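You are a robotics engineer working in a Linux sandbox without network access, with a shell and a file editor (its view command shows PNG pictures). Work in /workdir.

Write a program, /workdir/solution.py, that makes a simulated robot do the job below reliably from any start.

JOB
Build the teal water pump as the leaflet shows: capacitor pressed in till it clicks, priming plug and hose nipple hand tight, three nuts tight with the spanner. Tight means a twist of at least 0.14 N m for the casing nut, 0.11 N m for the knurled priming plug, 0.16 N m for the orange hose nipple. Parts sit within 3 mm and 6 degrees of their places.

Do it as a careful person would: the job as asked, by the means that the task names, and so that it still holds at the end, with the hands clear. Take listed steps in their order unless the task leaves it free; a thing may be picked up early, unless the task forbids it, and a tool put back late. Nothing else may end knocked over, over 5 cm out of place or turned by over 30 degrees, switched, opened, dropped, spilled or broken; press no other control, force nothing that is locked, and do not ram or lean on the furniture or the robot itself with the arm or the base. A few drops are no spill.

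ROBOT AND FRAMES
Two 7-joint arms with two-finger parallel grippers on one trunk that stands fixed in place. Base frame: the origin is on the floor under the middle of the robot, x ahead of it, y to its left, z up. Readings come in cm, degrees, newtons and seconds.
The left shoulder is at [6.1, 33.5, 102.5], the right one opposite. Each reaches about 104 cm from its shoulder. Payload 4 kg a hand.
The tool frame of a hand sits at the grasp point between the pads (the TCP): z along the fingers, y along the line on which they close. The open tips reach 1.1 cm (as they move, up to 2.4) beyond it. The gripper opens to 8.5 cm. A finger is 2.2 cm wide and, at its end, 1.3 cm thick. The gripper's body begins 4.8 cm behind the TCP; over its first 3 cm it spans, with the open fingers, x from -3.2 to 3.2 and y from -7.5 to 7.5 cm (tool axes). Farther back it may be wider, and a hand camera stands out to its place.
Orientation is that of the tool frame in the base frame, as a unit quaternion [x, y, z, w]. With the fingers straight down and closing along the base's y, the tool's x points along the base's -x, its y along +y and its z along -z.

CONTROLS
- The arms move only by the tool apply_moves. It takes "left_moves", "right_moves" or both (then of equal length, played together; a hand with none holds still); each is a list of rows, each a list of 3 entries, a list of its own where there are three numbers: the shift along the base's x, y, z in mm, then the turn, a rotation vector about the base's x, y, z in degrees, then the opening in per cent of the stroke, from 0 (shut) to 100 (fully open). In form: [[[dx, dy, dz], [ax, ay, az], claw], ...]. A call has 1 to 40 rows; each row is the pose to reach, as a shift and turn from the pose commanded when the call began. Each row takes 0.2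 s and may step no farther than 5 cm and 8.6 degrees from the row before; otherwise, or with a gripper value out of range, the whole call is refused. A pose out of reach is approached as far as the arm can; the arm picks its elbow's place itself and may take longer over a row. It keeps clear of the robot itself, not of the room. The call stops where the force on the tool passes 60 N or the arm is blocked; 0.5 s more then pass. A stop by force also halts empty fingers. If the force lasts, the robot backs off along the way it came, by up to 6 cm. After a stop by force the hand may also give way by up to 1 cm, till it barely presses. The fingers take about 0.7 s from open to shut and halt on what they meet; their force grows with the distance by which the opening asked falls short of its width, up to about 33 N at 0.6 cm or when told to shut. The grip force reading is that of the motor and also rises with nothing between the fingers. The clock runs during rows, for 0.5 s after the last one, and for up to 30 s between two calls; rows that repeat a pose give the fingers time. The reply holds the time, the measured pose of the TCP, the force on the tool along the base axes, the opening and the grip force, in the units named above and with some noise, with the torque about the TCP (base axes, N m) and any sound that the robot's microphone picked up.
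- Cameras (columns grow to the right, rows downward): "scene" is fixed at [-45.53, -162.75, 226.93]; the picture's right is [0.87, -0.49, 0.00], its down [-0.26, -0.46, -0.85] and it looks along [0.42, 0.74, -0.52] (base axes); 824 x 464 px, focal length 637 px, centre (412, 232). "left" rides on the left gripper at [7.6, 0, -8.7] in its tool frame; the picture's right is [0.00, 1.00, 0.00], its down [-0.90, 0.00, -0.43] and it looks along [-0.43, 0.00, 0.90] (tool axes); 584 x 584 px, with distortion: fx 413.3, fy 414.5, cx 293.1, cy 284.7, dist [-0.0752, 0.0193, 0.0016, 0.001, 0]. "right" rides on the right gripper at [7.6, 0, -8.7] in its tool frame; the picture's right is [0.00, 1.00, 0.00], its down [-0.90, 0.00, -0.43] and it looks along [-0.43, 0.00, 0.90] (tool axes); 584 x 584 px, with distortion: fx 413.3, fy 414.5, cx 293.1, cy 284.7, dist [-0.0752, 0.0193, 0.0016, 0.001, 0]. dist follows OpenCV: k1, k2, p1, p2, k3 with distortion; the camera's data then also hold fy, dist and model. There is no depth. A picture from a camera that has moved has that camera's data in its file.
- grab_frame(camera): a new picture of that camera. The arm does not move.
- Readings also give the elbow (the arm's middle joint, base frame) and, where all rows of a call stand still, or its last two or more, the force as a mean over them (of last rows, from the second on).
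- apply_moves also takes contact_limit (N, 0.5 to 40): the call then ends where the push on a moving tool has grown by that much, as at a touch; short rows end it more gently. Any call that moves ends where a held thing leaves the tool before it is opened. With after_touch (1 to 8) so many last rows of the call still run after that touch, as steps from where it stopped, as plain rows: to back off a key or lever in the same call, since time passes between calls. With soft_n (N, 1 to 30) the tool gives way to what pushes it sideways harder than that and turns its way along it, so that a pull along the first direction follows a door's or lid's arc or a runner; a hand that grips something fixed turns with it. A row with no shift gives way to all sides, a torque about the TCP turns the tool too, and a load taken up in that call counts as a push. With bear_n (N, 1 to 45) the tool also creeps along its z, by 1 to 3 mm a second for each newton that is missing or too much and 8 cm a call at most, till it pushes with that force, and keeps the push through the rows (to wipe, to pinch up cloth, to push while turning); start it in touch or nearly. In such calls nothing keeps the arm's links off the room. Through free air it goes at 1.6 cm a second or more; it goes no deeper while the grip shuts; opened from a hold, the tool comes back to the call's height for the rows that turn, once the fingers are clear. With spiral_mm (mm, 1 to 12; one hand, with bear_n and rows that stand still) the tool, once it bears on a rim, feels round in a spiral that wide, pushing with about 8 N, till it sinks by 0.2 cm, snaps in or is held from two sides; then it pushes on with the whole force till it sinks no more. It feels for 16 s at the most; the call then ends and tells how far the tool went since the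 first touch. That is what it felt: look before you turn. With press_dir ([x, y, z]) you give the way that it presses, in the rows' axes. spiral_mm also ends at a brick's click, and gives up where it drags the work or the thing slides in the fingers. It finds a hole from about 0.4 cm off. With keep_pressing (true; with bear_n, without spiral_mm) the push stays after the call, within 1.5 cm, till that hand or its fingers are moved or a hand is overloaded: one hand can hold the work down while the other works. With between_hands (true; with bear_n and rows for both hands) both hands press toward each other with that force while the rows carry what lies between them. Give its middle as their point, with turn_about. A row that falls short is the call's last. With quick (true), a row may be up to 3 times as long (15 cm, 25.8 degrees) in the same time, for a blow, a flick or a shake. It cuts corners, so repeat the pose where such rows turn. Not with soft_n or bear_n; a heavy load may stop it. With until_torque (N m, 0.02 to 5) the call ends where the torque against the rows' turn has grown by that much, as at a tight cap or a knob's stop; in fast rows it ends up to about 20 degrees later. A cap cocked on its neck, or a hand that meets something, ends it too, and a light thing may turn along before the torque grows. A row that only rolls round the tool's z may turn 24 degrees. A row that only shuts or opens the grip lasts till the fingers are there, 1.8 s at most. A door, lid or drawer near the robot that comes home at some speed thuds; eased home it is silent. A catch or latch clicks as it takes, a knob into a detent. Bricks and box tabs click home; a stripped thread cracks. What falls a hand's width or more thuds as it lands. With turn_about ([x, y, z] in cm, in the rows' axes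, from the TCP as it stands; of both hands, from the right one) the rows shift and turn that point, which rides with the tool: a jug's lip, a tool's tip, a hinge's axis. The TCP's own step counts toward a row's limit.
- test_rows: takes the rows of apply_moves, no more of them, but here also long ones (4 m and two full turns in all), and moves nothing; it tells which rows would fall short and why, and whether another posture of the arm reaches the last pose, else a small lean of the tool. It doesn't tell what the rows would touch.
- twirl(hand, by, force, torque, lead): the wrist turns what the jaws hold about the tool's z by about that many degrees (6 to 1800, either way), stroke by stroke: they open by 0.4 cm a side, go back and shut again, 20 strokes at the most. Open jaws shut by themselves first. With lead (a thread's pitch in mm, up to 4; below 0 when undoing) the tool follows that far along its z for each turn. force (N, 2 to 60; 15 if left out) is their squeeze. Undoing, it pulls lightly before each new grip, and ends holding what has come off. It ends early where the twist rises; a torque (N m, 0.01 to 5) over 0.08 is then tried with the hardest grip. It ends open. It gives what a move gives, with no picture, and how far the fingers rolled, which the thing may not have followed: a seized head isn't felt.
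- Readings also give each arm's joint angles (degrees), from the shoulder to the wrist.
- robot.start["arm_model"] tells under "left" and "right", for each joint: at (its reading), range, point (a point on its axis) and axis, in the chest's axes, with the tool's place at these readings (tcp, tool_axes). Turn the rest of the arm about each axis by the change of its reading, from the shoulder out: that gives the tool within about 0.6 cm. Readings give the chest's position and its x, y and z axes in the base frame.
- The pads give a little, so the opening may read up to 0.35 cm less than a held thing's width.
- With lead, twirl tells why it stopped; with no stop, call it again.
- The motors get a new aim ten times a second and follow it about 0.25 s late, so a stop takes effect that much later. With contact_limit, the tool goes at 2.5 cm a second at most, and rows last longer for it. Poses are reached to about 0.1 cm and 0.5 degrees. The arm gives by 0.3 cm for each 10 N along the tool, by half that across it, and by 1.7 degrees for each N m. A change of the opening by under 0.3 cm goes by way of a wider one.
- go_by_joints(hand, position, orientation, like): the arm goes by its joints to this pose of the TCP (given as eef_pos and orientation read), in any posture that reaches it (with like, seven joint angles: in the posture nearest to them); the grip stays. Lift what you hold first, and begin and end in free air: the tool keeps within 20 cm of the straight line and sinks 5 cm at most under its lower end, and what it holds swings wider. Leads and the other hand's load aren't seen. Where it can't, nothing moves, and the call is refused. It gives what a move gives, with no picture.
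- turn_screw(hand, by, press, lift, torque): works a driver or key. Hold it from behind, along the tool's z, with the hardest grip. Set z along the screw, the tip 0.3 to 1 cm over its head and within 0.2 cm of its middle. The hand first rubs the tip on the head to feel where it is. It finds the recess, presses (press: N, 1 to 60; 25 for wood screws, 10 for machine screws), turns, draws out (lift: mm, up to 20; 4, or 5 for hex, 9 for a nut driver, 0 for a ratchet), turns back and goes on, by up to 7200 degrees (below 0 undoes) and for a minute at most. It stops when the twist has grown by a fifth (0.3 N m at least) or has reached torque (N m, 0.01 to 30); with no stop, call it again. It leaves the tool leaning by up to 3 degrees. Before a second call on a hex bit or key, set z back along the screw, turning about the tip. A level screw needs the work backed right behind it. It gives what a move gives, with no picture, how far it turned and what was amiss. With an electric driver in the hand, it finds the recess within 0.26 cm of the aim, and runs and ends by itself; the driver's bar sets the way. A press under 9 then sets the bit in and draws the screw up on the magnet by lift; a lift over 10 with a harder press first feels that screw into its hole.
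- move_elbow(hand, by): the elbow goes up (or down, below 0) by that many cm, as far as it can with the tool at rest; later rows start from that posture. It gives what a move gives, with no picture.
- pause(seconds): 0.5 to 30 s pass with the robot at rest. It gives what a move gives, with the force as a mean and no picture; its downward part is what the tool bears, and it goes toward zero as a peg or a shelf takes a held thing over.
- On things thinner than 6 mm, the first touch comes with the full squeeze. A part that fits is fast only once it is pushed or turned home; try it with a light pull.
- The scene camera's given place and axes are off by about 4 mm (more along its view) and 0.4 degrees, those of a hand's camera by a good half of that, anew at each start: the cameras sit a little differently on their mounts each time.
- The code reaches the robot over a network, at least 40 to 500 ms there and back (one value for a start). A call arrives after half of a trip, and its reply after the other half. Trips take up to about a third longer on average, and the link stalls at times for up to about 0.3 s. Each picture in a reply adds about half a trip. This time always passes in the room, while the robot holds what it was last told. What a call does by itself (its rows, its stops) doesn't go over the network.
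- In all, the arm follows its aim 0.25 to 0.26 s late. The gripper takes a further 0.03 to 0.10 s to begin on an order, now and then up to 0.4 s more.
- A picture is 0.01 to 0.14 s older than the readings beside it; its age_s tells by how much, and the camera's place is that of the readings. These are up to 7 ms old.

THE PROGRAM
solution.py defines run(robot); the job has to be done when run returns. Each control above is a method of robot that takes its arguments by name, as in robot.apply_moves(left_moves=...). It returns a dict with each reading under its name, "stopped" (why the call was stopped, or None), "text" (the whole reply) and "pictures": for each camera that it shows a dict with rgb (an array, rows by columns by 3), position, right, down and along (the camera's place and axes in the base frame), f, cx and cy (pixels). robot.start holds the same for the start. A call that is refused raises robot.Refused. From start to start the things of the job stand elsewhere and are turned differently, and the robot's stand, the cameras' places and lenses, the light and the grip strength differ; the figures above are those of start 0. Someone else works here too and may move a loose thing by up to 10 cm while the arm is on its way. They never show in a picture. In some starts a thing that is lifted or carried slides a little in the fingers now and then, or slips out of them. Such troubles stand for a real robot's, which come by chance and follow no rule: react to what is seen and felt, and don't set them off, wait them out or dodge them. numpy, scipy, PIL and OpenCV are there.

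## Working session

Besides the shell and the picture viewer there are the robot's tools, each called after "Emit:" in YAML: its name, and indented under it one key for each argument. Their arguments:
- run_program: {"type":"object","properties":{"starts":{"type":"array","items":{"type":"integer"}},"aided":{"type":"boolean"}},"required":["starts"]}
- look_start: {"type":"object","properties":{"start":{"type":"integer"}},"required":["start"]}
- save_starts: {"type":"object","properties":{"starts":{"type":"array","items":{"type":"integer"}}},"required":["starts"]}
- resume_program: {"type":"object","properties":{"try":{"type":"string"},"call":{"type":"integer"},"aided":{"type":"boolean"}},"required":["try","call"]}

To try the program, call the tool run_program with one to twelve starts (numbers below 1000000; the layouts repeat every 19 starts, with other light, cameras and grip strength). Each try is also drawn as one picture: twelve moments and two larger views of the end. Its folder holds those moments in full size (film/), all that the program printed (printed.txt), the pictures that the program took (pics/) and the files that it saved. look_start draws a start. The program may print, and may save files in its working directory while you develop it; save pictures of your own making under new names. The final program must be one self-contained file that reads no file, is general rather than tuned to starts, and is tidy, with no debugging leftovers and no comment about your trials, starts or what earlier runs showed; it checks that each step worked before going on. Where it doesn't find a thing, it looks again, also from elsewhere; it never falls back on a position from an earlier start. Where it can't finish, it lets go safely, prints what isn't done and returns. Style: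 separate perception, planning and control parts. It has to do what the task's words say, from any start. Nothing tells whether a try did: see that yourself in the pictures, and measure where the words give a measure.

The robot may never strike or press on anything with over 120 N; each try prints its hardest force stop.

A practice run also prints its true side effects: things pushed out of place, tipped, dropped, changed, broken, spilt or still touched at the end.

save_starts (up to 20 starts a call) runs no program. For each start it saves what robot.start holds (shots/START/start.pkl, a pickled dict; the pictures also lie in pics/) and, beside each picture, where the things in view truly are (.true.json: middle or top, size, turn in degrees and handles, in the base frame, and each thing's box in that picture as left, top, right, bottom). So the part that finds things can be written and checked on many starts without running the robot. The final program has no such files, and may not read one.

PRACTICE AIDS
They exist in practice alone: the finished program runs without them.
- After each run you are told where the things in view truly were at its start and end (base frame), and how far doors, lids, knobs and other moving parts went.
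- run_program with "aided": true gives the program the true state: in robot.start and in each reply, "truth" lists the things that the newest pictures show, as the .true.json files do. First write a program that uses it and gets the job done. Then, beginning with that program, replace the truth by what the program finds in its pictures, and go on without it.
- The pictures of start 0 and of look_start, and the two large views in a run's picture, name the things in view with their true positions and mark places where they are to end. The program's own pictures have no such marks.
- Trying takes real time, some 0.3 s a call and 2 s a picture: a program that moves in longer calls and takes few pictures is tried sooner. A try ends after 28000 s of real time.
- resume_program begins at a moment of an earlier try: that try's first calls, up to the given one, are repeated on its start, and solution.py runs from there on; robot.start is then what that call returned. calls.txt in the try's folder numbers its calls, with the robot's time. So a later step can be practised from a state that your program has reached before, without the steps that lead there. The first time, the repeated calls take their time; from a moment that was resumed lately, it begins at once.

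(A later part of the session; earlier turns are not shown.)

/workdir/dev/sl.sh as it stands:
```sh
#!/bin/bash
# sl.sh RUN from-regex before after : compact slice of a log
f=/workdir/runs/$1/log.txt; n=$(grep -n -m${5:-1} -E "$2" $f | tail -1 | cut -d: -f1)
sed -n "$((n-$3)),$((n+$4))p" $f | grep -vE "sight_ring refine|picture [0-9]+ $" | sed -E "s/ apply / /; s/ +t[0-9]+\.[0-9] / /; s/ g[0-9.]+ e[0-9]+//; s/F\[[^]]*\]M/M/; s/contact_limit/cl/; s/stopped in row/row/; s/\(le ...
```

```bash
cd /workdir; W=170 dev/sl.sh 035_start4 "INJECT toss" 2 110 | cut -c1-190
```

```text
#105 [4] [-70.0,0.0,40.0] r0.0 c71 -> [68.14,44.75,88.02] y-12.7 l80.2 F[-0.7,-0.4,0.2] T[0.06,0.02,-0.02] w6.04 the left forearm leant on something,up to 34 N
#106 pause -> [68.14,44.62,88.07] y-12.4 l80.3 M[-0.01,-0.01,-0.1] T[0.01,0.01,0.01] w6.04 the left forearm leant on something,up to 34 N
INJECT toss
#107 [16] [0.0,-64.0,40.0] r0.0 c71 {'cl': 8} -> [67.77,39.12,92.04] y-12.4 l80.0 F[0.2,-0.5,-0.4] T[0.01,0.01,0.0] w6.04 the left forearm leant on something,up to 41 N
#108 [2] [0.0,0.0,0.0] r0.0 c100 -> [67.77,39.12,92.05] y-12.4 l80.0 M[0.07,0.06,0.04] T[0.01,0.0,0.01] w8.52 
#109 [1] [0.5,-0.1,25.4] r0.1 c100 -> [67.84,39.15,94.64] y-12.4 l80.0 F[1.6,0.2,0.6] T[0.01,0.05,0.0] w8.52 
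#110 go_by -> [70.31,42.51,94.66] y-16.9 l60.9 F[0.0,-0.2,0.3] T[0.0,0.02,-0.02] w8.52 
#111 go_by -> [71.52,44.22,94.5] y-0.9 l39.3 F[-0.7,-0.2,0.1] T[-0.03,-0.04,-0.03] w8.52 
#112 go_by -> [72.84,45.87,94.55] y0.0 l25.4 F[0.1,-0.4,0.2] T[-0.03,0.01,0.03] w8.52 
#113 [18] [0.0,0.0,-85.4] r0.0 c100 {'cl': 12} -> [72.79,45.97,85.96] y0.1 l25.7 F[-0.4,0.9,0.3] T[-0.03,-0.05,-0.03] w8.52 
#115 picture 18 T shield [78.6,48.2,79.6] y-96.0 t90
#116 [3] [0.1,0.1,85.4] r0.3 c100 -> [72.79,45.86,94.57] y0.1 l25.8 F[0.1,1.0,-1.4] T[-0.02,-0.03,0.02] w8.52 
#117 go_by -> [80.21,46.56,94.49] y0.1 l25.7 F[-0.3,0.2,-0.7] T[0.02,-0.01,0.02] w8.52 
#118 [18] [0.0,0.0,-85.4] r0.0 c100 {'cl': 12} -> [80.16,46.57,86.03] y0.1 l25.7 F[-0.2,-0.3,-0.2] T[0.02,0.03,0.01] w8.52 
#121 [3] [0.2,-0.1,85.4] r0.3 c100 -> [80.17,46.47,94.63] y0.1 l25.8 F[-0.1,-0.1,0.3] T[0.02,0.03,0.01] w8.52 
#122 go_by -> [65.86,48.44,94.62] y0.1 l25.5 F[0.5,-0.2,-0.1] T[0.02,0.02,0.0] w8.52 
#123 [18] [0.0,0.0,-85.4] r0.0 c100 {'cl': 12} -> [65.84,48.52,85.91] y0.1 l25.4 F[0.0,-0.4,-0.4] T[0.02,-0.04,0.03] w8.52 
    search study end shield at [75.8 44.9 74.1] -> (76.12,48.59,79.04) y40.9 l35.4 axis b13 mid [76.86 48.76 80.09] s0.10
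#126 [3] [-0.4,0.6,85.4] r0.1 c100 -> [65.74,48.58,94.46] y0.1 l25.4 F[-0.7,0.7,-0.7] T[0.0,0.0,0.01] w8.52 
#127 go_by -> [51.04,41.97,99.01] y0.2 l25.1 F[-0.6,0.4,0.5] T[0.02,0.01,0.04] w8.52 
#130 go_by -> [67.11,44.01,98.95] y0.2 l24.7 F[-1.1,0.5,0.2] T[0.03,0.01,0.0] w8.52 
#133 go_by -> [65.04,13.96,98.96] y0.2 l25.0 F[0.4,0.4,-0.4] T[-0.02,0.01,-0.02] w8.52 
#136 go_by -> [49.01,13.97,94.97] y0.3 l25.2 F[0.0,0.7,0.3] T[0.02,0.04,0.01] w8.52 
    leads detect end shield (61.29,18.25,74.05) y31.7 l0.0 s0.09 | (70.73,58.10,74.05) y7.7 l0.0 s0.07
    leads novelties [[80.6, 49.9], [77.6, 48.7], [68.3, 26.3], [67.4, 31.6], [67.7, 26.3]]
#139 go_by -> [77.86,50.79,94.53] y-0.1 l25.2 F[-0.1,-0.4,-0.4] T[0.01,-0.02,-0.02] w8.52 
#140 [18] [0.0,0.0,-85.4] r0.0 c100 {'cl': 12} -> [77.92,50.73,86.0] y0.2 l25.7 F[0.3,-0.1,0.4] T[-0.02,-0.01,0.0] w8.52 
#143 [3] [0.8,-0.7,85.4] r0.2 c100 -> [77.99,50.67,94.55] y0.2 l25.7 F[0.4,0.0,-0.4] T[0.04,-0.04,-0.01] w8.52 
#144 go_by -> [82.85,50.0,94.49] y0.2 l25.4 F[-0.3,0.2,0.0] T[-0.04,-0.01,0.01] w8.52 
#145 [18] [0.0,0.0,-85.4] r0.0 c100 {'cl': 12} -> [82.8,49.92,85.97] y0.2 l25.4 F[-0.1,0.5,0.2] T[0.01,0.02,0.02] w8.52 
#148 [3] [-0.9,-0.4,85.4] r0.2 c100 -> [82.76,49.66,94.6] y0.2 l25.4 F[0.3,0.6,-0.6] T[0.0,-0.04,-0.01] w8.52 
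#149 go_by -> [71.58,52.92,94.61] y0.0 l25.5 F[0.4,0.4,0.8] T[0.03,0.0,0.0] w8.52 
#150 [18] [0.0,0.0,-85.4] r0.0 c100 {'cl': 12} -> [71.49,53.04,85.94] y0.2 l25.5 F[0.8,0.0,0.1] T[0.01,0.03,0.02] w8.52 
    search study end shield at [80.6 49.9 74.1] -> (71.18,56.28,75.69) y-90.4 l43.1 axis b-24 mid [71.99 55.91 76.64] s0.08
#153 [3] [-0.4,0.3,85.4] r0.2 c100 -> [71.57,52.96,94.53] y0.0 l25.5 F[0.2,-0.7,0.4] T[-0.01,0.01,-0.01] w8.52 
#154 go_by -> [74.72,49.68,94.58] y0.2 l25.5 F[0.7,0.1,0.5] T[-0.02,0.02,-0.02] w8.52 
#155 [18] [0.0,0.0,-85.4] r0.0 c100 {'cl': 12} -> [74.66,49.62,86.07] y0.2 l25.5 F[0.2,0.2,0.3] T[0.05,0.0,-0.01] w8.52 
#158 [3] [-0.4,-0.3,85.4] r0.2 c100 -> [74.67,49.53,94.68] y0.2 l25.5 F[0.0,0.8,-1.2] T[0.03,0.01,0.02] w8.52 
#159 go_by -> [82.16,49.7,94.51] y0.2 l25.4 F[0.2,0.5,0.5] T[-0.07,0.03,-0.01] w8.52 
#160 [18] [0.0,0.0,-85.4] r0.0 c100 {'cl': 12} -> [82.14,49.78,86.0] y0.2 l25.4 F[0.1,-0.2,1.1] T[0.02,0.01,0.0] w8.52 
#163 [3] [0.2,-0.1,85.4] r0.2 c100 -> [82.18,49.92,94.67] y0.2 l25.3 F[0.2,0.2,-1.1] T[-0.01,0.03,-0.04] w8.52 
#164 go_by -> [67.96,52.65,94.62] y0.2 l25.8 F[0.3,-0.2,0.4] T[-0.01,0.0,0.02] w8.52 
#165 [18] [0.0,0.0,-85.4] r0.0 c100 {'cl': 12} -> [67.91,52.71,85.97] y0.1 l25.7 F[-0.8,0.7,-0.3] T[-0.04,-0.02,0.0] w8.52 
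    search study end shield at [77.6 48.7 74.1] -> (69.53,57.69,74.97) y85.4 l36.2 axis b-43 mid [70.09 57.17 76.02] s0.07
#168 [3] [-0.7,0.2,85.4] r0.2 c100 -> [67.93,52.67,94.61] y0.1 l25.7 F[-0.3,0.2,-0.7] T[-0.02,-0.02,0.02] w8.52 
#169 go_by -> [64.4,25.67,94.59] y-0.0 l25.4 F[0.1,-0.3,-0.4] T[0.01,-0.02,0.02] w8.52 
#170 [12] [0.0,0.0,-55.4] r0.0 c100 {'cl': 12} -> [64.4,25.7,89.02] y-0.0 l25.3 F[-1.5,0.0,0.2] T[0.01,0.04,0.0] w8.52 
#173 [2] [0.1,-0.1,55.4] r0.1 c100 -> [64.33,25.65,94.52] y-0.0 l25.4 F[0.6,0.1,0.7] T[0.03,0.03,0.0] w8.52 
#174 go_by -> [58.81,30.54,94.62] y-0.2 l25.5 F[-0.3,1.1,-0.1] T[0.0,0.02,-0.04] w8.52 
#175 [18] [0.0,0.0,-85.4] r0.0 c100 {'cl': 12} -> [58.82,30.58,85.98] y-0.1 l25.4 F[-0.2,0.0,0.5] T[0.0,-0.01,0.02] w8.52 
#178 [3] [-0.1,-0.3,85.4] r0.2 c100 -> [58.75,30.53,94.75] y-0.1 l25.5 F[0.7,0.5,0.5] T[0.02,0.02,0.02] w8.52 
#179 go_by -> [67.37,18.9,94.52] y-0.1 l25.4 F[-0.3,0.0,0.3] T[-0.05,0.04,-0.01] w8.52 
#180 [6] [0.0,0.0,-25.4] r0.0 c100 {'cl': 12} -> [67.32,18.96,92.02] y-0.2 l25.4 F[-0.3,-0.3,-0.2] T[0.01,0.0,-0.04] w8.52 
    search study end shield at [68.3 26.3 74.1] -> (66.13,28.48,78.88) y-39.2 l125.4 axis b13 mid [67.16 28.72 78.13] s0.16
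#183 [1] [-0.2,0.4,25.4] r0.3 c100 -> [67.33,18.94,94.56] y-0.2 l25.4 F[0.8,0.2,0.4] T[0.01,-0.01,-0.02] w8.52 
#184 go_by -> [63.34,31.75,94.63] y-0.1 l25.5 F[0.5,-0.4,1.2] T[0.04,0.02,0.04] w8.52 
#185 [14] [0.0,0.0,-65.4] r0.0 c100 {'cl': 12} -> [63.34,31.81,88.03] y-0.1 l25.4 F[-0.6,-0.5,-0.3] T[0.0,-0.03,0.03] w8.52 
#188 [3] [0.0,0.4,65.4] r0.2 c100 -> [63.43,31.81,94.65] y-0.2 l25.3 F[-0.2,0.2,-0.9] T[0.0,0.01,0.01] w8.52 
#189 go_by -> [63.05,39.12,94.55] y-0.2 l25.4 F[-0.5,-0.2,0.4] T[-0.01,0.03,-0.01] w8.52 
#190 [14] [0.0,0.0,-65.4] r0.0 c100 {'cl': 12} -> [63.09,39.17,88.04] y-0.2 l25.4 F[-0.3,0.0,-0.6] T[-0.02,0.01,-0.02] w8.52 
#193 [3] [0.2,0.2,65.4] r0.2 c100 -> [63.02,39.14,94.58] y-0.2 l25.4 F[0.9,-1.1,-0.2] T[0.0,0.03,0.02] w8.52 
#194 go_by -> [60.38,24.95,94.57] y-0.2 l25.5 F[0.7,0.3,0.6] T[0.0,-0.03,-0.02] w8.52 
#195 [18] [0.0,0.0,-85.4] r0.0 c100 {'cl': 12} -> [60.43,24.91,85.98] y-0.2 l25.4 F[-0.1,-1.4,0.3] T[-0.04,-0.01,0.0] w8.52 
    search study end shield at [67.4 31.6 74.1] -> (68.06,29.99,77.31) y8.7 l44.7 axis b173 mid [67.15 30.1  78.23] s0.16
#198 [3] [0.6,-0.5,85.4] r0.2 c100 -> [60.36,25.0,94.6] y-0.1 l25.5 F[0.1,0.2,-0.3] T[-0.02,0.02,-0.02] w8.52 
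#199 go_by -> [71.74,30.38,102.33] y-0.1 l25.5 F[0.1,-0.1,0.3] T[0.0,0.01,0.03] w8.52 
#202 go_by -> [73.7,22.19,102.3] y-0.2 l25.7 F[-0.9,-0.6,-0.7] T[0.02,-0.01,-0.03] w8.52 
#205 go_by -> [73.7,38.5,102.31] y-0.0 l25.4 F[0.3,0.3,0.3] T[-0.01,-0.01,0.0] w8.52 
    leads detect end shield (68.76,22.11,79.33) y12.5 l0.0 s0.06
    leads detect end shield (68.94,22.47,81.56) y-29.7 l0.0 s0.07
    leads detect end shield (68.98,22.68,81.83) y-28.7 l0.0 s0.07
    leads detect end shield (69.43,22.91,83.01) y19.4 l0.0 s0.06
    leads detect end shield (69.59,23.21,84.10) y44.9 l0.0 s0.06
    leads detect end shield (69.77,23.53,85.28) y-5.4 l0.0 s0.08
    leads detect end shield (70.41,22.57,86.37) y-17.6 l0.0 s0.08
    leads detect end shield (74.35,28.93,86.71) y-53.1 l0.0 s0.13
    leads detect end shield (74.44,28.84,88.03) y-47.9 l0.0 s0.13
    leads detect end shield (66.50,36.32,89.70) y-50.6 l0.0 s0.06
    leads detect end shield (66.60,36.34,89.48) y-48.0 l0.0 s0.06
#208 go_by -> [66.71,22.51,100.04] y-64.8 l15.2 F[-0.3,-0.7,0.5] T[0.01,0.0,0.0] w8.52 
#211 go_by -> [68.35,30.0,98.71] y0.0 l0.2 F[0.4,0.7,0.3] T[0.02,0.02,-0.03] w8.52 
#214 go_by -> [66.75,31.41,100.09] y59.9 l15.1 F[0.1,0.0,-1.2] T[-0.03,-0.02,-0.02] w8.52 
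#217 go_by -> [64.36,31.69,97.39] y31.0 l31.6 F[-0.2,0.4,-0.6] T[0.03,0.01,0.02] w8.52 
#218 go_by -> [61.99,32.04,94.56] y0.4 l55.0 F[0.1,-0.7,0.8] T[-0.03,0.04,-0.01] w8.52 
#219 [5] [0.0,0.0,-21.3] r0.0 c100 {'cl': 12} -> [61.93,31.96,92.41] y0.4 l55.0 F[0.9,-0.3,0.0] T[0.02,0.01,-0.02] w8.52 
    leads detect end shield (67.21,5.19,74.05) y-49.8 l0.0 s0.13 | (79.28,48.67,74.05) y10.6 l0.0 s0.10
    leads novelties [[80.9, 49.7], [79.0, 49.1], [79.4, 46.4], [68.2, 26.6], [68.0, 26.3]]
PRINT again: the end shield is not to be found
```

```bash
cd /workdir; grep -n "def \|^class " dev/src/60_job.py dev/src/30_percept.py 2>/dev/null | head -150; ls dev/src
```

```text
dev/src/60_job.py:15:class Thing:
dev/src/60_job.py:28:    def trail(self):
dev/src/60_job.py:33:    def stuck(self):
dev/src/60_job.py:39:class Thread:
dev/src/60_job.py:47:    def phase(self):
dev/src/60_job.py:51:    def hand(self, phase=0.0):
dev/src/60_job.py:55:class Job:
dev/src/60_job.py:56:    def __init__(self, robot):
dev/src/60_job.py:78:    def thing(self, part):
dev/src/60_job.py:81:    def clear(self, hang=2.6):
dev/src/60_job.py:85:    def sweep(self, stations):
dev/src/60_job.py:93:    def taken(self, thing, core=5.0):
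dev/src/60_job.py:102:    def pump_bodies(self):
dev/src/60_job.py:109:    def bodies(self, thing):
dev/src/60_job.py:114:    def survey(self):
dev/src/60_job.py:140:    def leads(self, thing):
dev/src/60_job.py:161:    def hidden(self, thing):
dev/src/60_job.py:165:    def look_round(self, point, distance):
dev/src/60_job.py:178:    def search(self, thing):
dev/src/60_job.py:199:    def lose(self, thing, near):
dev/src/60_job.py:204:    def spot(self, thing):
dev/src/60_job.py:222:    def sight_pump(self, view):
dev/src/60_job.py:232:    def find_pump(self, *looks):
dev/src/60_job.py:248:    def overview(self, *looks):
dev/src/60_job.py:266:    def hang(self):
dev/src/60_job.py:274:    def fetch(self, thing, grip, goal=None, period=0.0):
dev/src/60_job.py:306:    def take(self, thing, pose, grasp, width, short):
dev/src/60_job.py:324:    def recover(self, thing):
dev/src/60_job.py:344:    def cramped(self, thing, pose):
dev/src/60_job.py:349:    def hemmed_in(self, thing, pose):
dev/src/60_job.py:358:    def make_room(self, thing):
dev/src/60_job.py:368:    def turn_over(self, thing, pose):
dev/src/60_job.py:401:    def topple(self, thing):
dev/src/60_job.py:416:    def draw_out(self, thing, pose):
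dev/src/60_job.py:430:    def check_hold(self, view):
dev/src/60_job.py:436:    def holding(self, pose):
dev/src/60_job.py:440:    def foot_height(self):
dev/src/60_job.py:444:    def release(self):
dev/src/60_job.py:448:    def part_with(self):
dev/src/60_job.py:454:    def withdraw(self):
dev/src/60_job.py:464:    def put_back(self):
dev/src/60_job.py:479:    def holds_fallen(self):
dev/src/60_job.py:482:    def mind_time(self, trouble):
dev/src/60_job.py:486:    def attempt(self, label, action, *arguments, tries=14):
dev/src/60_job.py:508:    def tow(self, station):
dev/src/60_job.py:522:    def haul(self, goal):
dev/src/60_job.py:545:    def bring(self, seat, key):
dev/src/60_job.py:559:        def above(height):
dev/src/60_job.py:579:    def set_on(self, seat, key=0.0):
dev/src/60_job.py:600:    def seen_in(self, seat):
dev/src/60_job.py:611:    def lost_at_pump(self, thing):
dev/src/60_job.py:614:    def landed_in(self, seat):
dev/src/60_job.py:627:    def fitted(self, seat):
dev/src/60_job.py:633:    def shaft_yaw(self):
dev/src/60_job.py:641:    def stack(self, seat, station):
dev/src/60_job.py:668:    def find_flat(self, thing):
dev/src/60_job.py:675:    def press_home(self):
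dev/src/60_job.py:684:    def press_again(self, seat):
dev/src/60_job.py:698:    def stud(self, angle, height=0.0):
dev/src/60_job.py:701:    def sight_stud(self, view, expected):
dev/src/60_job.py:707:    def nut_shows(self, angle):
dev/src/60_job.py:714:    def fit_nut(self, angle):
dev/src/60_job.py:731:    def snug_nuts(self):
dev/src/60_job.py:745:    def reach_round(self, start, opening, ahead=()):
dev/src/60_job.py:754:    def turn_nut(self, thread, goal):
dev/src/60_job.py:786:    def aim_ring(self, angle, first):
dev/src/60_job.py:810:    def spanner_askew(self):
dev/src/60_job.py:813:    def ring_on(self, angle, first):
dev/src/60_job.py:829:    def sink_ring(self, free):
dev/src/60_job.py:839:    def ring_off(self):
dev/src/60_job.py:851:    def pull(self, centre, last):
dev/src/60_job.py:865:    def tighten(self, angle):
dev/src/60_job.py:887:    def go_over_nuts(self):
dev/src/60_job.py:893:    def stow_spanner(self):
dev/src/60_job.py:901:    def start_thread(self, seat):
dev/src/60_job.py:920:    def screw_in(self, seat):
dev/src/60_job.py:953:    def steps(self):
dev/src/60_job.py:968:    def park(self):
dev/src/60_job.py:976:def run(robot):
dev/src/30_percept.py:5:def edge_field(image):
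dev/src/30_percept.py:14:def sample(image, pixels):
dev/src/30_percept.py:19:class View:
dev/src/30_percept.py:22:    def __init__(self, picture, tool, width, mount):
dev/src/30_percept.py:34:    def correct(self, mount):
dev/src/30_percept.py:39:    def clear_of_fingers(self):
dev/src/30_percept.py:46:    def paint(self, mask, points, value):
dev/src/30_percept.py:49:    def masked(self, points, clear):
dev/src/30_percept.py:56:    def through(self, points):
dev/src/30_percept.py:62:    def tinted(self):
dev/src/30_percept.py:69:    def cast(self):
dev/src/30_percept.py:74:    def project(self, points):
dev/src/30_percept.py:86:    def rays(self, pixels):
dev/src/30_percept.py:91:    def pixels_per_cm(self, point):
dev/src/30_percept.py:94:    def edges(self, blur=0):
dev/src/30_percept.py:104:    def plan(self, xs, ys, z):
dev/src/30_percept.py:111:def calibrate(views):
dev/src/30_percept.py:130:    def mount_of(x):
dev/src/30_percept.py:133:    def misses(x):
dev/src/30_percept.py:147:def agreement(views, outline, poses, blur=0.0):
dev/src/30_percept.py:166:def refine(views, outline, pose, spread, pull=0.0, axes=np.eye(3)):
dev/src/30_percept.py:179:    def poses_of(steps):
dev/src/30_percept.py:200:def best_yaw(views, outline, pose, period, blur=0.1):
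dev/src/30_percept.py:205:def colour_share(views, part, pose):
dev/src/30_percept.py:226:def circle_peaks(views, part, foot, area, count):
dev/src/30_percept.py:256:def showing(views, point, count):
dev/src/30_percept.py:262:def detect(views, part, foot, area, taken=(), count=6, rise=0.0):
dev/src/30_percept.py:286:def around(pose, reach):
dev/src/30_percept.py:290:def least_turned(view, look, pose, was):
dev/src/30_percept.py:297:def in_hand(view, part, held):
dev/src/30_percept.py:318:def without(view, bodies):
dev/src/30_percept.py:325:def past(view, part, held):
dev/src/30_percept.py:330:def with_flat_found(view, pose):
dev/src/30_percept.py:339:def shaft_flat(views, rotor):
dev/src/30_percept.py:346:def sight_ring(view, spanner, stud):
dev/src/30_percept.py:359:def nut_through(view, spanner, stud):
dev/src/30_percept.py:376:def fallen(part, pose):
dev/src/30_percept.py:380:def is_mat(image):
dev/src/30_percept.py:384:def is_wood(image):
dev/src/30_percept.py:388:def bench_map(view, bench):
dev/src/30_percept.py:395:def novelties(maps, earlier, part, bench, trail):
dev/src/30_percept.py:397:    def likelihood(item):
dev/src/30_percept.py:411:def tumbled(views, part, point):
dev/src/30_percept.py:413:    def polish(pose):
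dev/src/30_percept.py:446:def red_marks(views, pose):
dev/src/30_percept.py:457:def propped(views, part, pose, leans):
dev/src/30_percept.py:469:def aslant(views, part, point):
dev/src/30_percept.py:471:    def openness(poses):
dev/src/30_percept.py:495:def standing(views, part, point, taken):
dev/src/30_percept.py:509:def study(views, part, point, taken, steep=False):
dev/src/30_percept.py:514:    def merit(fit):
10_head.py
20_parts.py
30_percept.py
40_plan.py
50_arm.py
60_job.py
```

```bash
cd /workdir; sed -n 1,510p dev/src/60_job.py
```

```text
# ======================================================================================
# The job
# ======================================================================================

BENCH_GUESS = 74.0
WORK_AREA = (46.0, 91.0, -4.0, 62.0)
LEVEL_VIEWS = ((54, 42, 36, 0, 25), (70, 44, 36, 0, 25), (68, 14, 36, 0, 25), (52, 14, 32, 0, 25))
SLANTED_VIEWS = ((66, 24, 37, -65, 15), (60, 30, 37, 0, 0), (66, 30, 37, 60, 15), (76, 32, 34, 0, 55))
LOOSE = (HOUSING, CASING, SHIELD, GASKET, IMPELLER, ROTOR, SPANNER, BEARING, NIPPLE, CAPACITOR, SEAL, PLUG)
LIKELY = 0.3                # an outline's score that confirms a thing where it is expected
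STEP_TIME, JOB_TIME = 1500.0, 4200.0    # seconds after which no further search or try is begun


@dataclass(eq=False)
class Thing:
    """A loose part: where it was last seen lying and, while it is carried, its pose in the hand."""
    part: Part
    pose: np.ndarray = None
    held: np.ndarray = None
    near: np.ndarray = None     # where it was lost from sight
    home: np.ndarray = None     # where it is put back
    ground: Ground = None       # what stands round it, once it has gone astray
    shun: tuple = ()            # grasps that have been tried on it in vain where it lies
    spots: tuple = ()           # the hand's poses that have set it down in the open
    misses: int = 0             # tries at it since it was last held or drawn out
    in_the_way: bool = False    # whether the pump has been moved aside for it

    def trail(self):
        """Points over which it may have fallen."""
        ends = [pose[:2, 3] for pose in (self.home, self.near) if pose is not None]
        return np.linspace(ends[0], ends[-1], 12) if ends else np.zeros((0, 2))

    def stuck(self):
        """Whether it has gone astray to where the fingers don't get round it."""
        return self.ground is not None and self.misses >= 3 and self.part not in (GASKET, SPANNER)


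@dataclass
class Thread:
    """A nut on its stud."""
    axis: np.ndarray
    outward: float              # the direction from the pump's middle to the stud
    turn: float = 0.0           # how far the fingers have turned the nut
    firm: bool = False

    @property
    def phase(self):
        """How far into a stroke the fingers lie on its flats."""
        return (self.turn + NUT_STROKE / 2) % NUT_STROKE

    def hand(self, phase=0.0):
        return turned(nut_hand(self.axis, self.outward), -phase, self.axis)


class Job:
    def __init__(self, robot):
        self.arm = Arm(robot)
        self.bench = BENCH_GUESS
        self.things = [Thing(part) for part in (*LOOSE, NUT, NUT, NUT)]
        self.pump = None
        self.station = None             # where the pump is to stand for the step in hand
        self.slack = 0.0                # allowed on that place once the pump follows no nearer
        self.look = HOUSING             # how the pump looks by now
        self.height = ROTOR.rest + ROTOR.height
        self.headroom = 0.0             # for a thing that may have fallen on the pump
        self.carried = None
        self.maps = {}                  # of the bench as it was found
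        self.key = 0.0                  # the turn of the shaft's flat in the housing
        self.threads = {}               # by the angle of the stud
        self.spanner_turn = 0.0         # made on the nut in work
        self.spanner_turns = []         # made on the nuts before it
        self.ringed = None              # the axis of the nut that the spanner is on
        self.threaded = False           # whether the fitting in work has taken its thread
        self.deadline = STEP_TIME

    # ---------------------------------------------------------------- finding things

    def thing(self, part):
        return next(thing for thing in self.things if thing.part is part)

    def clear(self, hang=2.6):
        """The height at which the tool passes over everything with so much hanging below it."""
        return self.bench + self.height + self.headroom + 1.5 + hang

    def sweep(self, stations):
        views = []
        for x, y, distance, yaw, tilt in stations:
            pose = view_pose(np.array([x, y, self.bench]), distance, yaw, tilt)
            self.arm.travel(self.arm.kinematics.within_reach(pose), self.clear())
            views.append(self.arm.look())
        return views

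    def taken(self, thing, core=5.0):
        """Places that belong to other things, each with its radius."""
        places = [(other.pose, other.part.radius) for other in self.things
                  if other is not thing and other.pose is not None]
        if self.pump is None:
            return places
        studs = [(frame(self.stud(angle)), 1.0) for angle in STUD_ANGLES if thing.part is NUT]
        return places + studs + [(self.pump, core)]

    def pump_bodies(self):
        if self.pump is None:
            return []
        bodies = [(FINS + STUDS + ring(1.5, self.height)).points, CAPACITOR.body * [1.2, 1.2, 1] + CAPACITOR_SEAT.foot]
        bodies += [np.r_[CASING.body, OUTLET.points] + CASING_SEAT.foot] if self.look is CLOSED else []
        return [place(self.pump, points) for points in bodies]

    def bodies(self, thing):
        """Everything that is known but one thing, each as points whose hull holds it."""
        return self.pump_bodies() + [place(other.pose, other.part.body) for other in self.things
                                     if other is not thing and other.pose is not None]

    def survey(self):
        """Calibrates the camera and finds the bench and the parts on it."""
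        arm = self.arm
        arm.robot.go_by_joints(hand="right", position=[37, -35, 108], orientation=[0, 1, 0, 0])
        level, slanted = self.sweep(LEVEL_VIEWS), self.sweep(SLANTED_VIEWS)
        arm.mount = calibrate(level + slanted)
        for view in level + slanted:
            view.correct(arm.mount)
        heights = []
        for thing in self.things:
            found = detect(level, thing.part, self.bench + thing.part.rest, WORK_AREA, self.taken(thing), rise=0.3)
            if found and found[0][1] > thing.part.sure:
                thing.pose = found[0][0]
                heights.append(thing.pose[2, 3] - thing.part.rest)
        if not heights:
            raise Failed("no part of the pump is to be seen")
        self.bench = float(np.median(heights))
        for thing in self.things:
            if thing.pose is not None:
                thing.pose[2, 3] = self.bench + thing.part.rest
        for stations, views in ((LEVEL_VIEWS, level), (SLANTED_VIEWS, slanted)):
            self.maps[stations] = [bench_map(view, self.bench) for view in views]
        housing = self.thing(HOUSING)
        self.pump = self.search(housing) if housing.pose is None else housing.pose
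        self.things.remove(housing)

    def leads(self, thing):
        """Points where a lost thing may rest: where it was lost, where something like it shows, or on the pump."""
        part, taken = thing.part, self.taken(thing)
        if part.wide and self.headroom:
            yield self.pump[:3, 3] + [-2.5, 0.0, self.height - 4.0]
        if thing.near is not None and (self.pump is None or gap(thing.near, self.pump) > 6.0):
            yield np.r_[thing.near[:2, 3], self.bench]
        for stations in (LEVEL_VIEWS, SLANTED_VIEWS):
            views = self.sweep(stations)
            found = [fit for rest in {part.rest, 0.0} for fit in detect(views, part, self.bench + rest, WORK_AREA, taken)]
            found = [(np.r_[pose[:2, 3], self.bench], score) for pose, score in sorted(found, key=lambda fit: -fit[1])]
            yield from [point for point, score in found[:2] if score > part.sure]
            maps = [bench_map(without(view, self.bodies(thing)), self.bench) for view in views]
            yield from novelties(maps, self.maps[stations], part, self.bench, thing.trail())[:10]
            yield from [point for point, score in found[:2] if score > 0.2]
            if self.pump is not None and stations is LEVEL_VIEWS:
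                views = self.look_round(self.pump[:3, 3] + UP * (self.height - 3), 26)
                found = [fit for rise in np.arange(6.0, self.height + 0.5) for fit in
                         detect(views, part, self.bench + rise, around(self.pump, 9.0), self.hidden(thing), 1, 0.6)]
                yield from [pose[:3, 3] - UP for pose, score in sorted(found, key=lambda fit: -fit[1])[:2] if score > 0.2]

    def hidden(self, thing):
        """Places where something else would pass for a thing."""
        return self.taken(thing, 1.5 if thing.part.colour == "grey" else 0.0)

    def look_round(self, point, distance):
        """Three pictures of a place, from above and from the sides that the pump doesn't hide."""
        arm, views = self.arm, []
        away = 180.0 if self.pump is None else bearing_of(point - self.pump[:3, 3])
        obstacles = np.vstack([point, TEST_PANEL + UP * self.bench, *self.bodies(None)])
        for offset in (polar(1, away), polar(distance / 3, away - 70), polar(distance / 3, away + 70)):
            pose = view_pose(np.minimum(point + offset, [86, 53, 999]), distance)
            while clearance(arm.kinematics.within_reach(pose), STROKE, obstacles) < 2.5:
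                pose = raised(pose, 1.0)
            arm.travel(arm.kinematics.within_reach(pose), self.clear())
            views.append(without(arm.look(), self.pump_bodies()[:1] if point[2] < self.bench + 4 else []))
        return views

    def search(self, thing):
        """The pose of a lost thing, whichever way up it rests."""
        part, seen, best = thing.part, [], (None, 0.0)
        self.arm.grip(STROKE)
        for point in self.leads(thing):
            self.mind_time(f"the {part.name} is not to be had")
            if all(np.linalg.norm(point - other) > 1.2 + 0.3 * part.extent for other in seen):
                try:
                    views = self.look_round(point, 16.5 + max(part.extent, part.height / 2))
                except Failed:
                    self.withdraw()
                    continue
                seen.append(point)
                steep = self.pump is not None and gap(frame(point), self.pump) < 11.0 and len(seen) < 8
                best = max(best, study(views, part, point, self.hidden(thing), steep), key=lambda fit: fit[1])
                if best[1] > part.sure or (best[1] > LIKELY and len(seen) > 3):
                    return best[0]
        if best[1] > 0.25:
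            return best[0]
        raise Failed(f"the {part.name} is not to be found")

    def lose(self, thing, near):
        if thing.near is None or gap(near, thing.near) > 1.0:
            thing.shun = ()
        thing.pose, thing.near = None, near

    def spot(self, thing):
        """Renews a thing's pose from close by."""
        view, was, part = self.arm.look(), thing.pose, thing.part
        if lean_of(was) > 0.1:
            found = [refine([view], part.outline, was, (0.3, 0.3, 0, 0, 0, 3 * bool(part.period)))]
        else:
            found = detect([view], part, was[2, 3], around(was, 1.0), count=2)
        if found and found[0][1] > (part.sure if thing.misses > 1 else LIKELY):
            pose = found[0][0]
            spin = wrap(yaw_of(pose) - yaw_of(was), part.period) if part.period else 0.0
            thing.pose = frame(pose[:3, 3], turn(UP, spin) @ was[:3, :3])
            if gap(pose, was) < 0.6:
                return view
            thing.shun = ()
        else:
            self.lose(thing, was)
        raise Failed("it was not where it had been")

    def sight_pump(self, view):
        """Renews the pump's pose from a picture; if it isn't where it was, finds it anew."""
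        if self.carried:
            view = past(view, self.carried.part, self.carried.held)
        pose, score = refine([view], self.look.outline, self.pump, (0.4, 0.4, 0, 0, 0, 3))
        if score < LIKELY:
            self.find_pump()
            raise Failed("the pump was not where it had been")
        self.pump = pose

    def find_pump(self, *looks):
        """Finds the pump round its last place, as it has looked so far or in other ways."""
        arm, thing = self.arm, self.carried
        for yaw, distance in ((0, 22), (-30, 28), (30, 28)):
            pose = view_pose(self.pump[:3, 3] + UP * self.height, distance, yaw)
            if thing:
                pose = shifted(pose, polar(-8.0, yaw + 60 * (thing.part is SPANNER)))
            arm.travel(arm.kinematics.within_reach(pose), self.clear(self.hang()))
            view = past(arm.look(), thing.part, thing.held) if thing else arm.look()
            for look in (self.look, *looks):
                found = detect([view], look, self.bench, around(self.pump, 13.0), count=3)
                if found and found[0][1] > LIKELY:
                    self.pump = least_turned(view, look, found[0][0], self.pump)
                    return
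        raise Failed("the pump is not to be found")

    def overview(self, *looks):
        """A picture of the pump from straight above, between the open fingers; renews its pose."""
        arm = self.arm
        for _ in range(2):
            pose = view_pose(self.pump[:3, 3] + UP * self.height, 17, yaw_of(self.pump) / 2)
            arm.travel(arm.kinematics.within_reach(pose), self.clear())
            arm.grip(STROKE)
            view = arm.look()
            for look in (*looks, self.look):
                pose, score = refine([view], look.outline, self.pump, (0.4, 0.4, 0, 0, 0, 3))
                if score > LIKELY:
                    self.pump = pose
                    return view
            self.find_pump(*looks)
        raise Failed("the pump doesn't show clearly")

    # ---------------------------------------------------------------- handling

    def hang(self):
        """How far below the tool point the fingers or their load reach."""
        if not self.carried:
            return 2.6
        pose = self.arm.pose @ self.carried.held
        sag = self.carried.part.extent * np.sin(np.radians(lean_of(pose))) * (lean_of(pose) > 20)
        return max(2.6, self.arm.pose[2, 3] - pose[2, 3] + min(sag, 6.0))

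    def fetch(self, thing, grip, goal=None, period=0.0):
        """Takes a thing up from where it lies, with a grip that will also do at a goal."""
        arm, part = self.arm, thing.part
        if thing.pose is not None and self.hemmed_in(thing, thing.pose):
            self.lose(thing, thing.pose)
        if thing.pose is not None and thing.stuck():
            self.draw_out(thing, thing.pose)
        if thing.pose is None:
            self.recover(thing)
            self.tow(self.station)
        if part is IMPELLER:
            self.find_flat(thing)
        if part is GASKET and thing.ground:
            grip = replace(grip, period=0)
        thing.misses += 1
        obstacles = np.vstack(self.bodies(thing))
        yaw, tilt = choose_grasp(arm.kinematics, grip, thing.pose, obstacles, goal, period, thing.shun, thing.ground)
        foot, tipped = thing.pose[:3, 3], tipping(thing.pose)
        if not part.period:
            thing.pose = tipped @ upright(foot, yaw - grip.yaw)
        on_part = inverse(thing.pose) @ tipped @ grip.pose(foot, yaw, tilt)
        above = max(0.0, part.height - grip.low) + 0.8
        thing.shun += (thing.pose @ on_part,)
        arm.grip(grip.width + grip.spare)
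        arm.travel(arm.kinematics.within_reach(thing.pose @ raised(on_part, above + 2.7)), self.clear(),
                   [thing.pose @ on_part])
        self.spot(thing)
        if arm.move(thing.pose @ raised(on_part, above), pace=0.5, contact_limit=6):
            raise Failed("the fingers met something")
        self.take(thing, thing.pose, thing.pose @ on_part, grip.width, 0.25 + max(0.0, -grip.low))
        self.check_hold(arm.look())

    def take(self, thing, pose, grasp, width, short):
        """Goes down round a thing, shuts the fingers and lifts it; they may stop so far short of the grasp."""
        arm, opening = self.arm, self.arm.opening
        touched = arm.move(grasp, pace=0.25, contact_limit=5)
        if arm.pose[2, 3] > grasp[2, 3] + short:
            raise Failed("the fingers met something")
        if not touched:
            arm.settle(grasp, 0.06, 2)
        if abs(arm.grip(0.0) - width) > 0.4:
            arm.grip(opening)
            raise Failed("the fingers did not close on it")
        thing.held, self.carried, arm.load = inverse(arm.pose) @ pose, thing, arm.width
        on_pump = pose[2, 3] > self.bench + 6.0 and not fallen(thing.part, pose)
        if thing.home is None or not (thing.part is SPANNER or on_pump):
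            thing.home = pose
        arm.step(UP * 3.0, pace=1.0)
        thing.shun, thing.misses, self.headroom = (), 0, 0.0

    def recover(self, thing):
        """Finds a lost thing, and stands it up in the open if it has fallen over or lies at the pump's foot."""
        part = thing.part
        for _ in range(7):
            pose = self.search(thing)
            maps = [bench_map(view, self.bench) for view in self.sweep(LEVEL_VIEWS)]
            thing.ground = Ground(maps, self.maps[LEVEL_VIEWS], self.bodies(thing), place(pose, part.body), self.bench)
            cramped = self.cramped(thing, pose)
            if not (fallen(part, pose) or thing.in_the_way or cramped or self.hemmed_in(thing, pose)):
                thing.pose = pose
                return
            self.lose(thing, frame(waist(part, pose)[0]))
            if self.hemmed_in(thing, pose):
                self.make_room(thing)
            elif thing.stuck() or cramped:
                self.draw_out(thing, pose)
            else:
                self.turn_over(thing, pose)
        raise Failed("it doesn't stay upright")

    def cramped(self, thing, pose):
        """Whether a nut lies flat on the bench where the hand can't come at it from straight above."""
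        return (thing.part is NUT and thing.misses < 2 and pose[2, 3] < self.bench + 2.0 and not fallen(NUT, pose)
                and not can_take_plumb(self.arm.kinematics, NUT_GRIP, pose, thing.ground))

    def hemmed_in(self, thing, pose):
        """Whether a thing lies so close to the pump that the fingers have missed it, or are bound to."""
        part = thing.part
        if not (thing.ground and part.solid and (thing.misses or part is NUT)) or thing.in_the_way:
            return False
        point = place(inverse(self.pump), waist(part, pose)[0])
        room = min(np.hypot(*point[:2]) - 6.0, np.hypot(*(point - CUP)[:2]) - 1.8) - part.radius
        return point[2] < 4.5 and room < (3.5 if thing.misses else 1.2)

    def make_room(self, thing):
        """Shifts the pump along its length, away from a thing that lies at its foot."""
        beyond = (inverse(self.pump) @ thing.near)[0, 3] > 2.5
        for shift in (-4.5, -3.5, -2.5, -1.5) if beyond else (7.0, 5.0):
            goal = self.pump @ frame((shift, 0, 0))
            if self.arm.kinematics.reaches(cup_hand(goal, yaw_of(goal))):
                self.haul(goal)
                break
        thing.in_the_way, thing.misses, thing.shun = True, 0, ()

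    def turn_over(self, thing, pose):
        """Takes a part and sets it down in the open: upright, or at least so that it can be stood up next."""
        arm, part = self.arm, thing.part
        clear = self.clear(3.0 + max(part.height / 2, part.radius))
        thing.misses += 1
        lift = choose_lift(arm.kinematics, part, pose, thing.ground, thing.shun, clear)
        thing.shun += (lift.grasp,)
        if thing.in_the_way:
            thing.ground.add(place(raised(self.station, self.bench), PUMP_ROOM))
        spot = choose_spot(arm.kinematics, part, pose, lift, thing.ground, thing.spots, clear)
        on_edge = part is SHIELD and fallen(part, pose)
        arm.grip(lift.width + LIFT_SPARE)
        arm.travel(raised(lift.grasp, 4.0), clear, [lift.grasp])
        arm.settle(raised(lift.grasp, 2.5), 0.06, 2)
        self.take(thing, pose, lift.grasp, lift.width, 0.5)
        thing.in_the_way = False
        if not on_edge or arm.width > lift.width - 0.25:
            arm.travel(raised(spot, 4.0), clear, [spot])
            arm.settle(raised(spot, 1.2), 0.1, 2)
        if on_edge and arm.width <= lift.width - 0.25:
            raise Failed("it has shifted in the fingers")
        thing.spots += (spot,)
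        arm.lower(2.0, 3, 0.08)
        if on_edge and arm.pose[2, 3] > spot[2, 3] + 0.3:
            arm.lower(arm.pose[2, 3] - spot[2, 3] + 0.8, 4, 0.08)
            if arm.pose[2, 3] > spot[2, 3] + 0.5:
                raise Failed("it doesn't get down to the bench")
        self.part_with()
        arm.grip(lift.width + LIFT_SPARE)
        if on_edge:
            self.topple(thing)
        arm.step(UP * 4.0, pace=0.5)

    def topple(self, thing):
        """Lets go of the shield, which stands on its edge, so that it tips toward the hand and onto its foot."""
        arm, yaw, back = self.arm, yaw_of(self.arm.pose), -self.arm.pose[:3, 2]
        hook = pinch(thing.near[:3, 3] + polar(3.0, yaw, 4.3), 0.0, yaw, 30.0, 0.0)
        self.lose(thing, shifted(thing.near, polar(-4.7, yaw)))
        arm.step(EDGE_CLEAR * back, pace=0.3, hold=3)
        if arm.force[2] < -1.0:         # it has come along and rests on a finger
            arm.lower(1.2, 4)
            arm.step(7.0 * back, pace=7.0, hold=3, quick=True)
            return
        arm.travel(raised(hook, 3.0), self.clear(), [hook])
        arm.grip(0.0)
        arm.move(hook, pace=0.5, contact_limit=5)
        arm.step(polar(-5.5, yaw, 1.0), pace=0.4, contact_limit=8)

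    def draw_out(self, thing, pose):
        """Bears on a part with the shut fingers and draws it to where there is room to take it."""
        arm, thing.misses = self.arm, 0 if thing.stuck() else thing.misses + 1
        hand, shift = choose_drag(arm.kinematics, thing.part, pose, thing.ground, self.clear())
        arm.grip(0.0)
        arm.travel(raised(hand, 4.0), self.clear(), [hand, shifted(hand, shift)])
        if not arm.lower(5.5, 4, 0.2):
            raise Failed("the fingers did not find it")
        arm.step(-UP * 0.25)
        start = arm.pose
        arm.step(shift, pace=0.4, contact_limit=20)
        self.lose(thing, shifted(pose @ frame(UP * min(thing.part.height / 2, 4.2)), (arm.pose - start)[:3, 3]))
        arm.step(UP * 3.0, pace=0.5)

    def check_hold(self, view):
        thing = self.carried
        held, score = in_hand(view, thing.part, thing.held)
        if score > 0.2:
            thing.held = held

    def holding(self, pose):
        """The hand's pose that gives the carried thing this pose."""
        return pose @ inverse(self.carried.held)

    def foot_height(self):
        """Of the carried thing, over the bench."""
        return (self.arm.pose @ self.carried.held)[2, 3] - self.bench

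    def release(self):
        self.carried = None
        self.arm.grip(self.arm.width + 0.7)

    def part_with(self):
        """Notes that the carried thing is no longer in the hand, and where that was."""
        thing = self.carried
        self.lose(thing, self.arm.pose @ thing.held @ frame(UP * min(thing.part.height / 2, 4.2)))
        self.carried, self.ringed, self.arm.load = None, None, 0.0

    def withdraw(self):
        """Takes the hand straight up, off whatever it is at."""
        arm = self.arm
        if self.ringed is not None:
            self.ring_off()
        rise = self.clear(self.hang()) - arm.pose[2, 3]
        if rise > 0.5 and arm.move(arm.kinematics.within_reach(raised(arm.aim, min(rise, 4.0))), pace=0.5,
                                   contact_limit=14 if self.carried else 8):
            raise Failed("the hand is caught on something")

    def put_back(self):
        """Sets the carried thing down where it was taken from."""
        arm, thing = self.arm, self.carried
        arm.travel(arm.kinematics.within_reach(self.holding(raised(thing.home, 3.0))), self.clear(self.hang()))
        if not self.holds_fallen():
            self.check_hold(arm.look())
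        arm.settle(self.holding(raised(thing.home, 1.2)), 0.06, 3)
        arm.lower(1.2 if thing.part is SPANNER else 1.5, 5)
        if self.holds_fallen():
            self.part_with()
        else:
            thing.pose = thing.home
        self.release()
        self.withdraw()

    def holds_fallen(self):
        return self.carried is not None and fallen(self.carried.part, self.carried.home)

    def mind_time(self, trouble):
        if self.arm.reply["t"] > self.deadline:
            raise GaveUp(trouble)

    def attempt(self, label, action, *arguments, tries=14):
        """Runs a step, and again after a mishap; every other time with a fresh grip."""
        now = self.arm.reply["t"]
        self.deadline = np.clip(JOB_TIME, now + STEP_TIME / 5, now + STEP_TIME)
        for count in range(tries):
            try:
                if count:
                    self.mind_time(f"{label} goes on failing")
                    self.withdraw()
                    if self.holds_fallen() or (self.carried and count % 2 == 0):
                        self.put_back()
                return action(*arguments)
            except (Failed, self.arm.robot.Refused) as trouble:
                print(f"{label}: {trouble}")
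                if isinstance(trouble, Dropped):
                    thing = self.carried
                    self.part_with()
                    self.headroom = min(thing.part.extent, 4.0) * self.lost_at_pump(thing)
        raise GaveUp(f"{label} goes on failing")

    # ---------------------------------------------------------------- moving the pump

    def tow(self, station):
        """Brings the pump to where the hand can work on it from straight above."""
        self.station, kinematics = station, self.arm.kinematics
```

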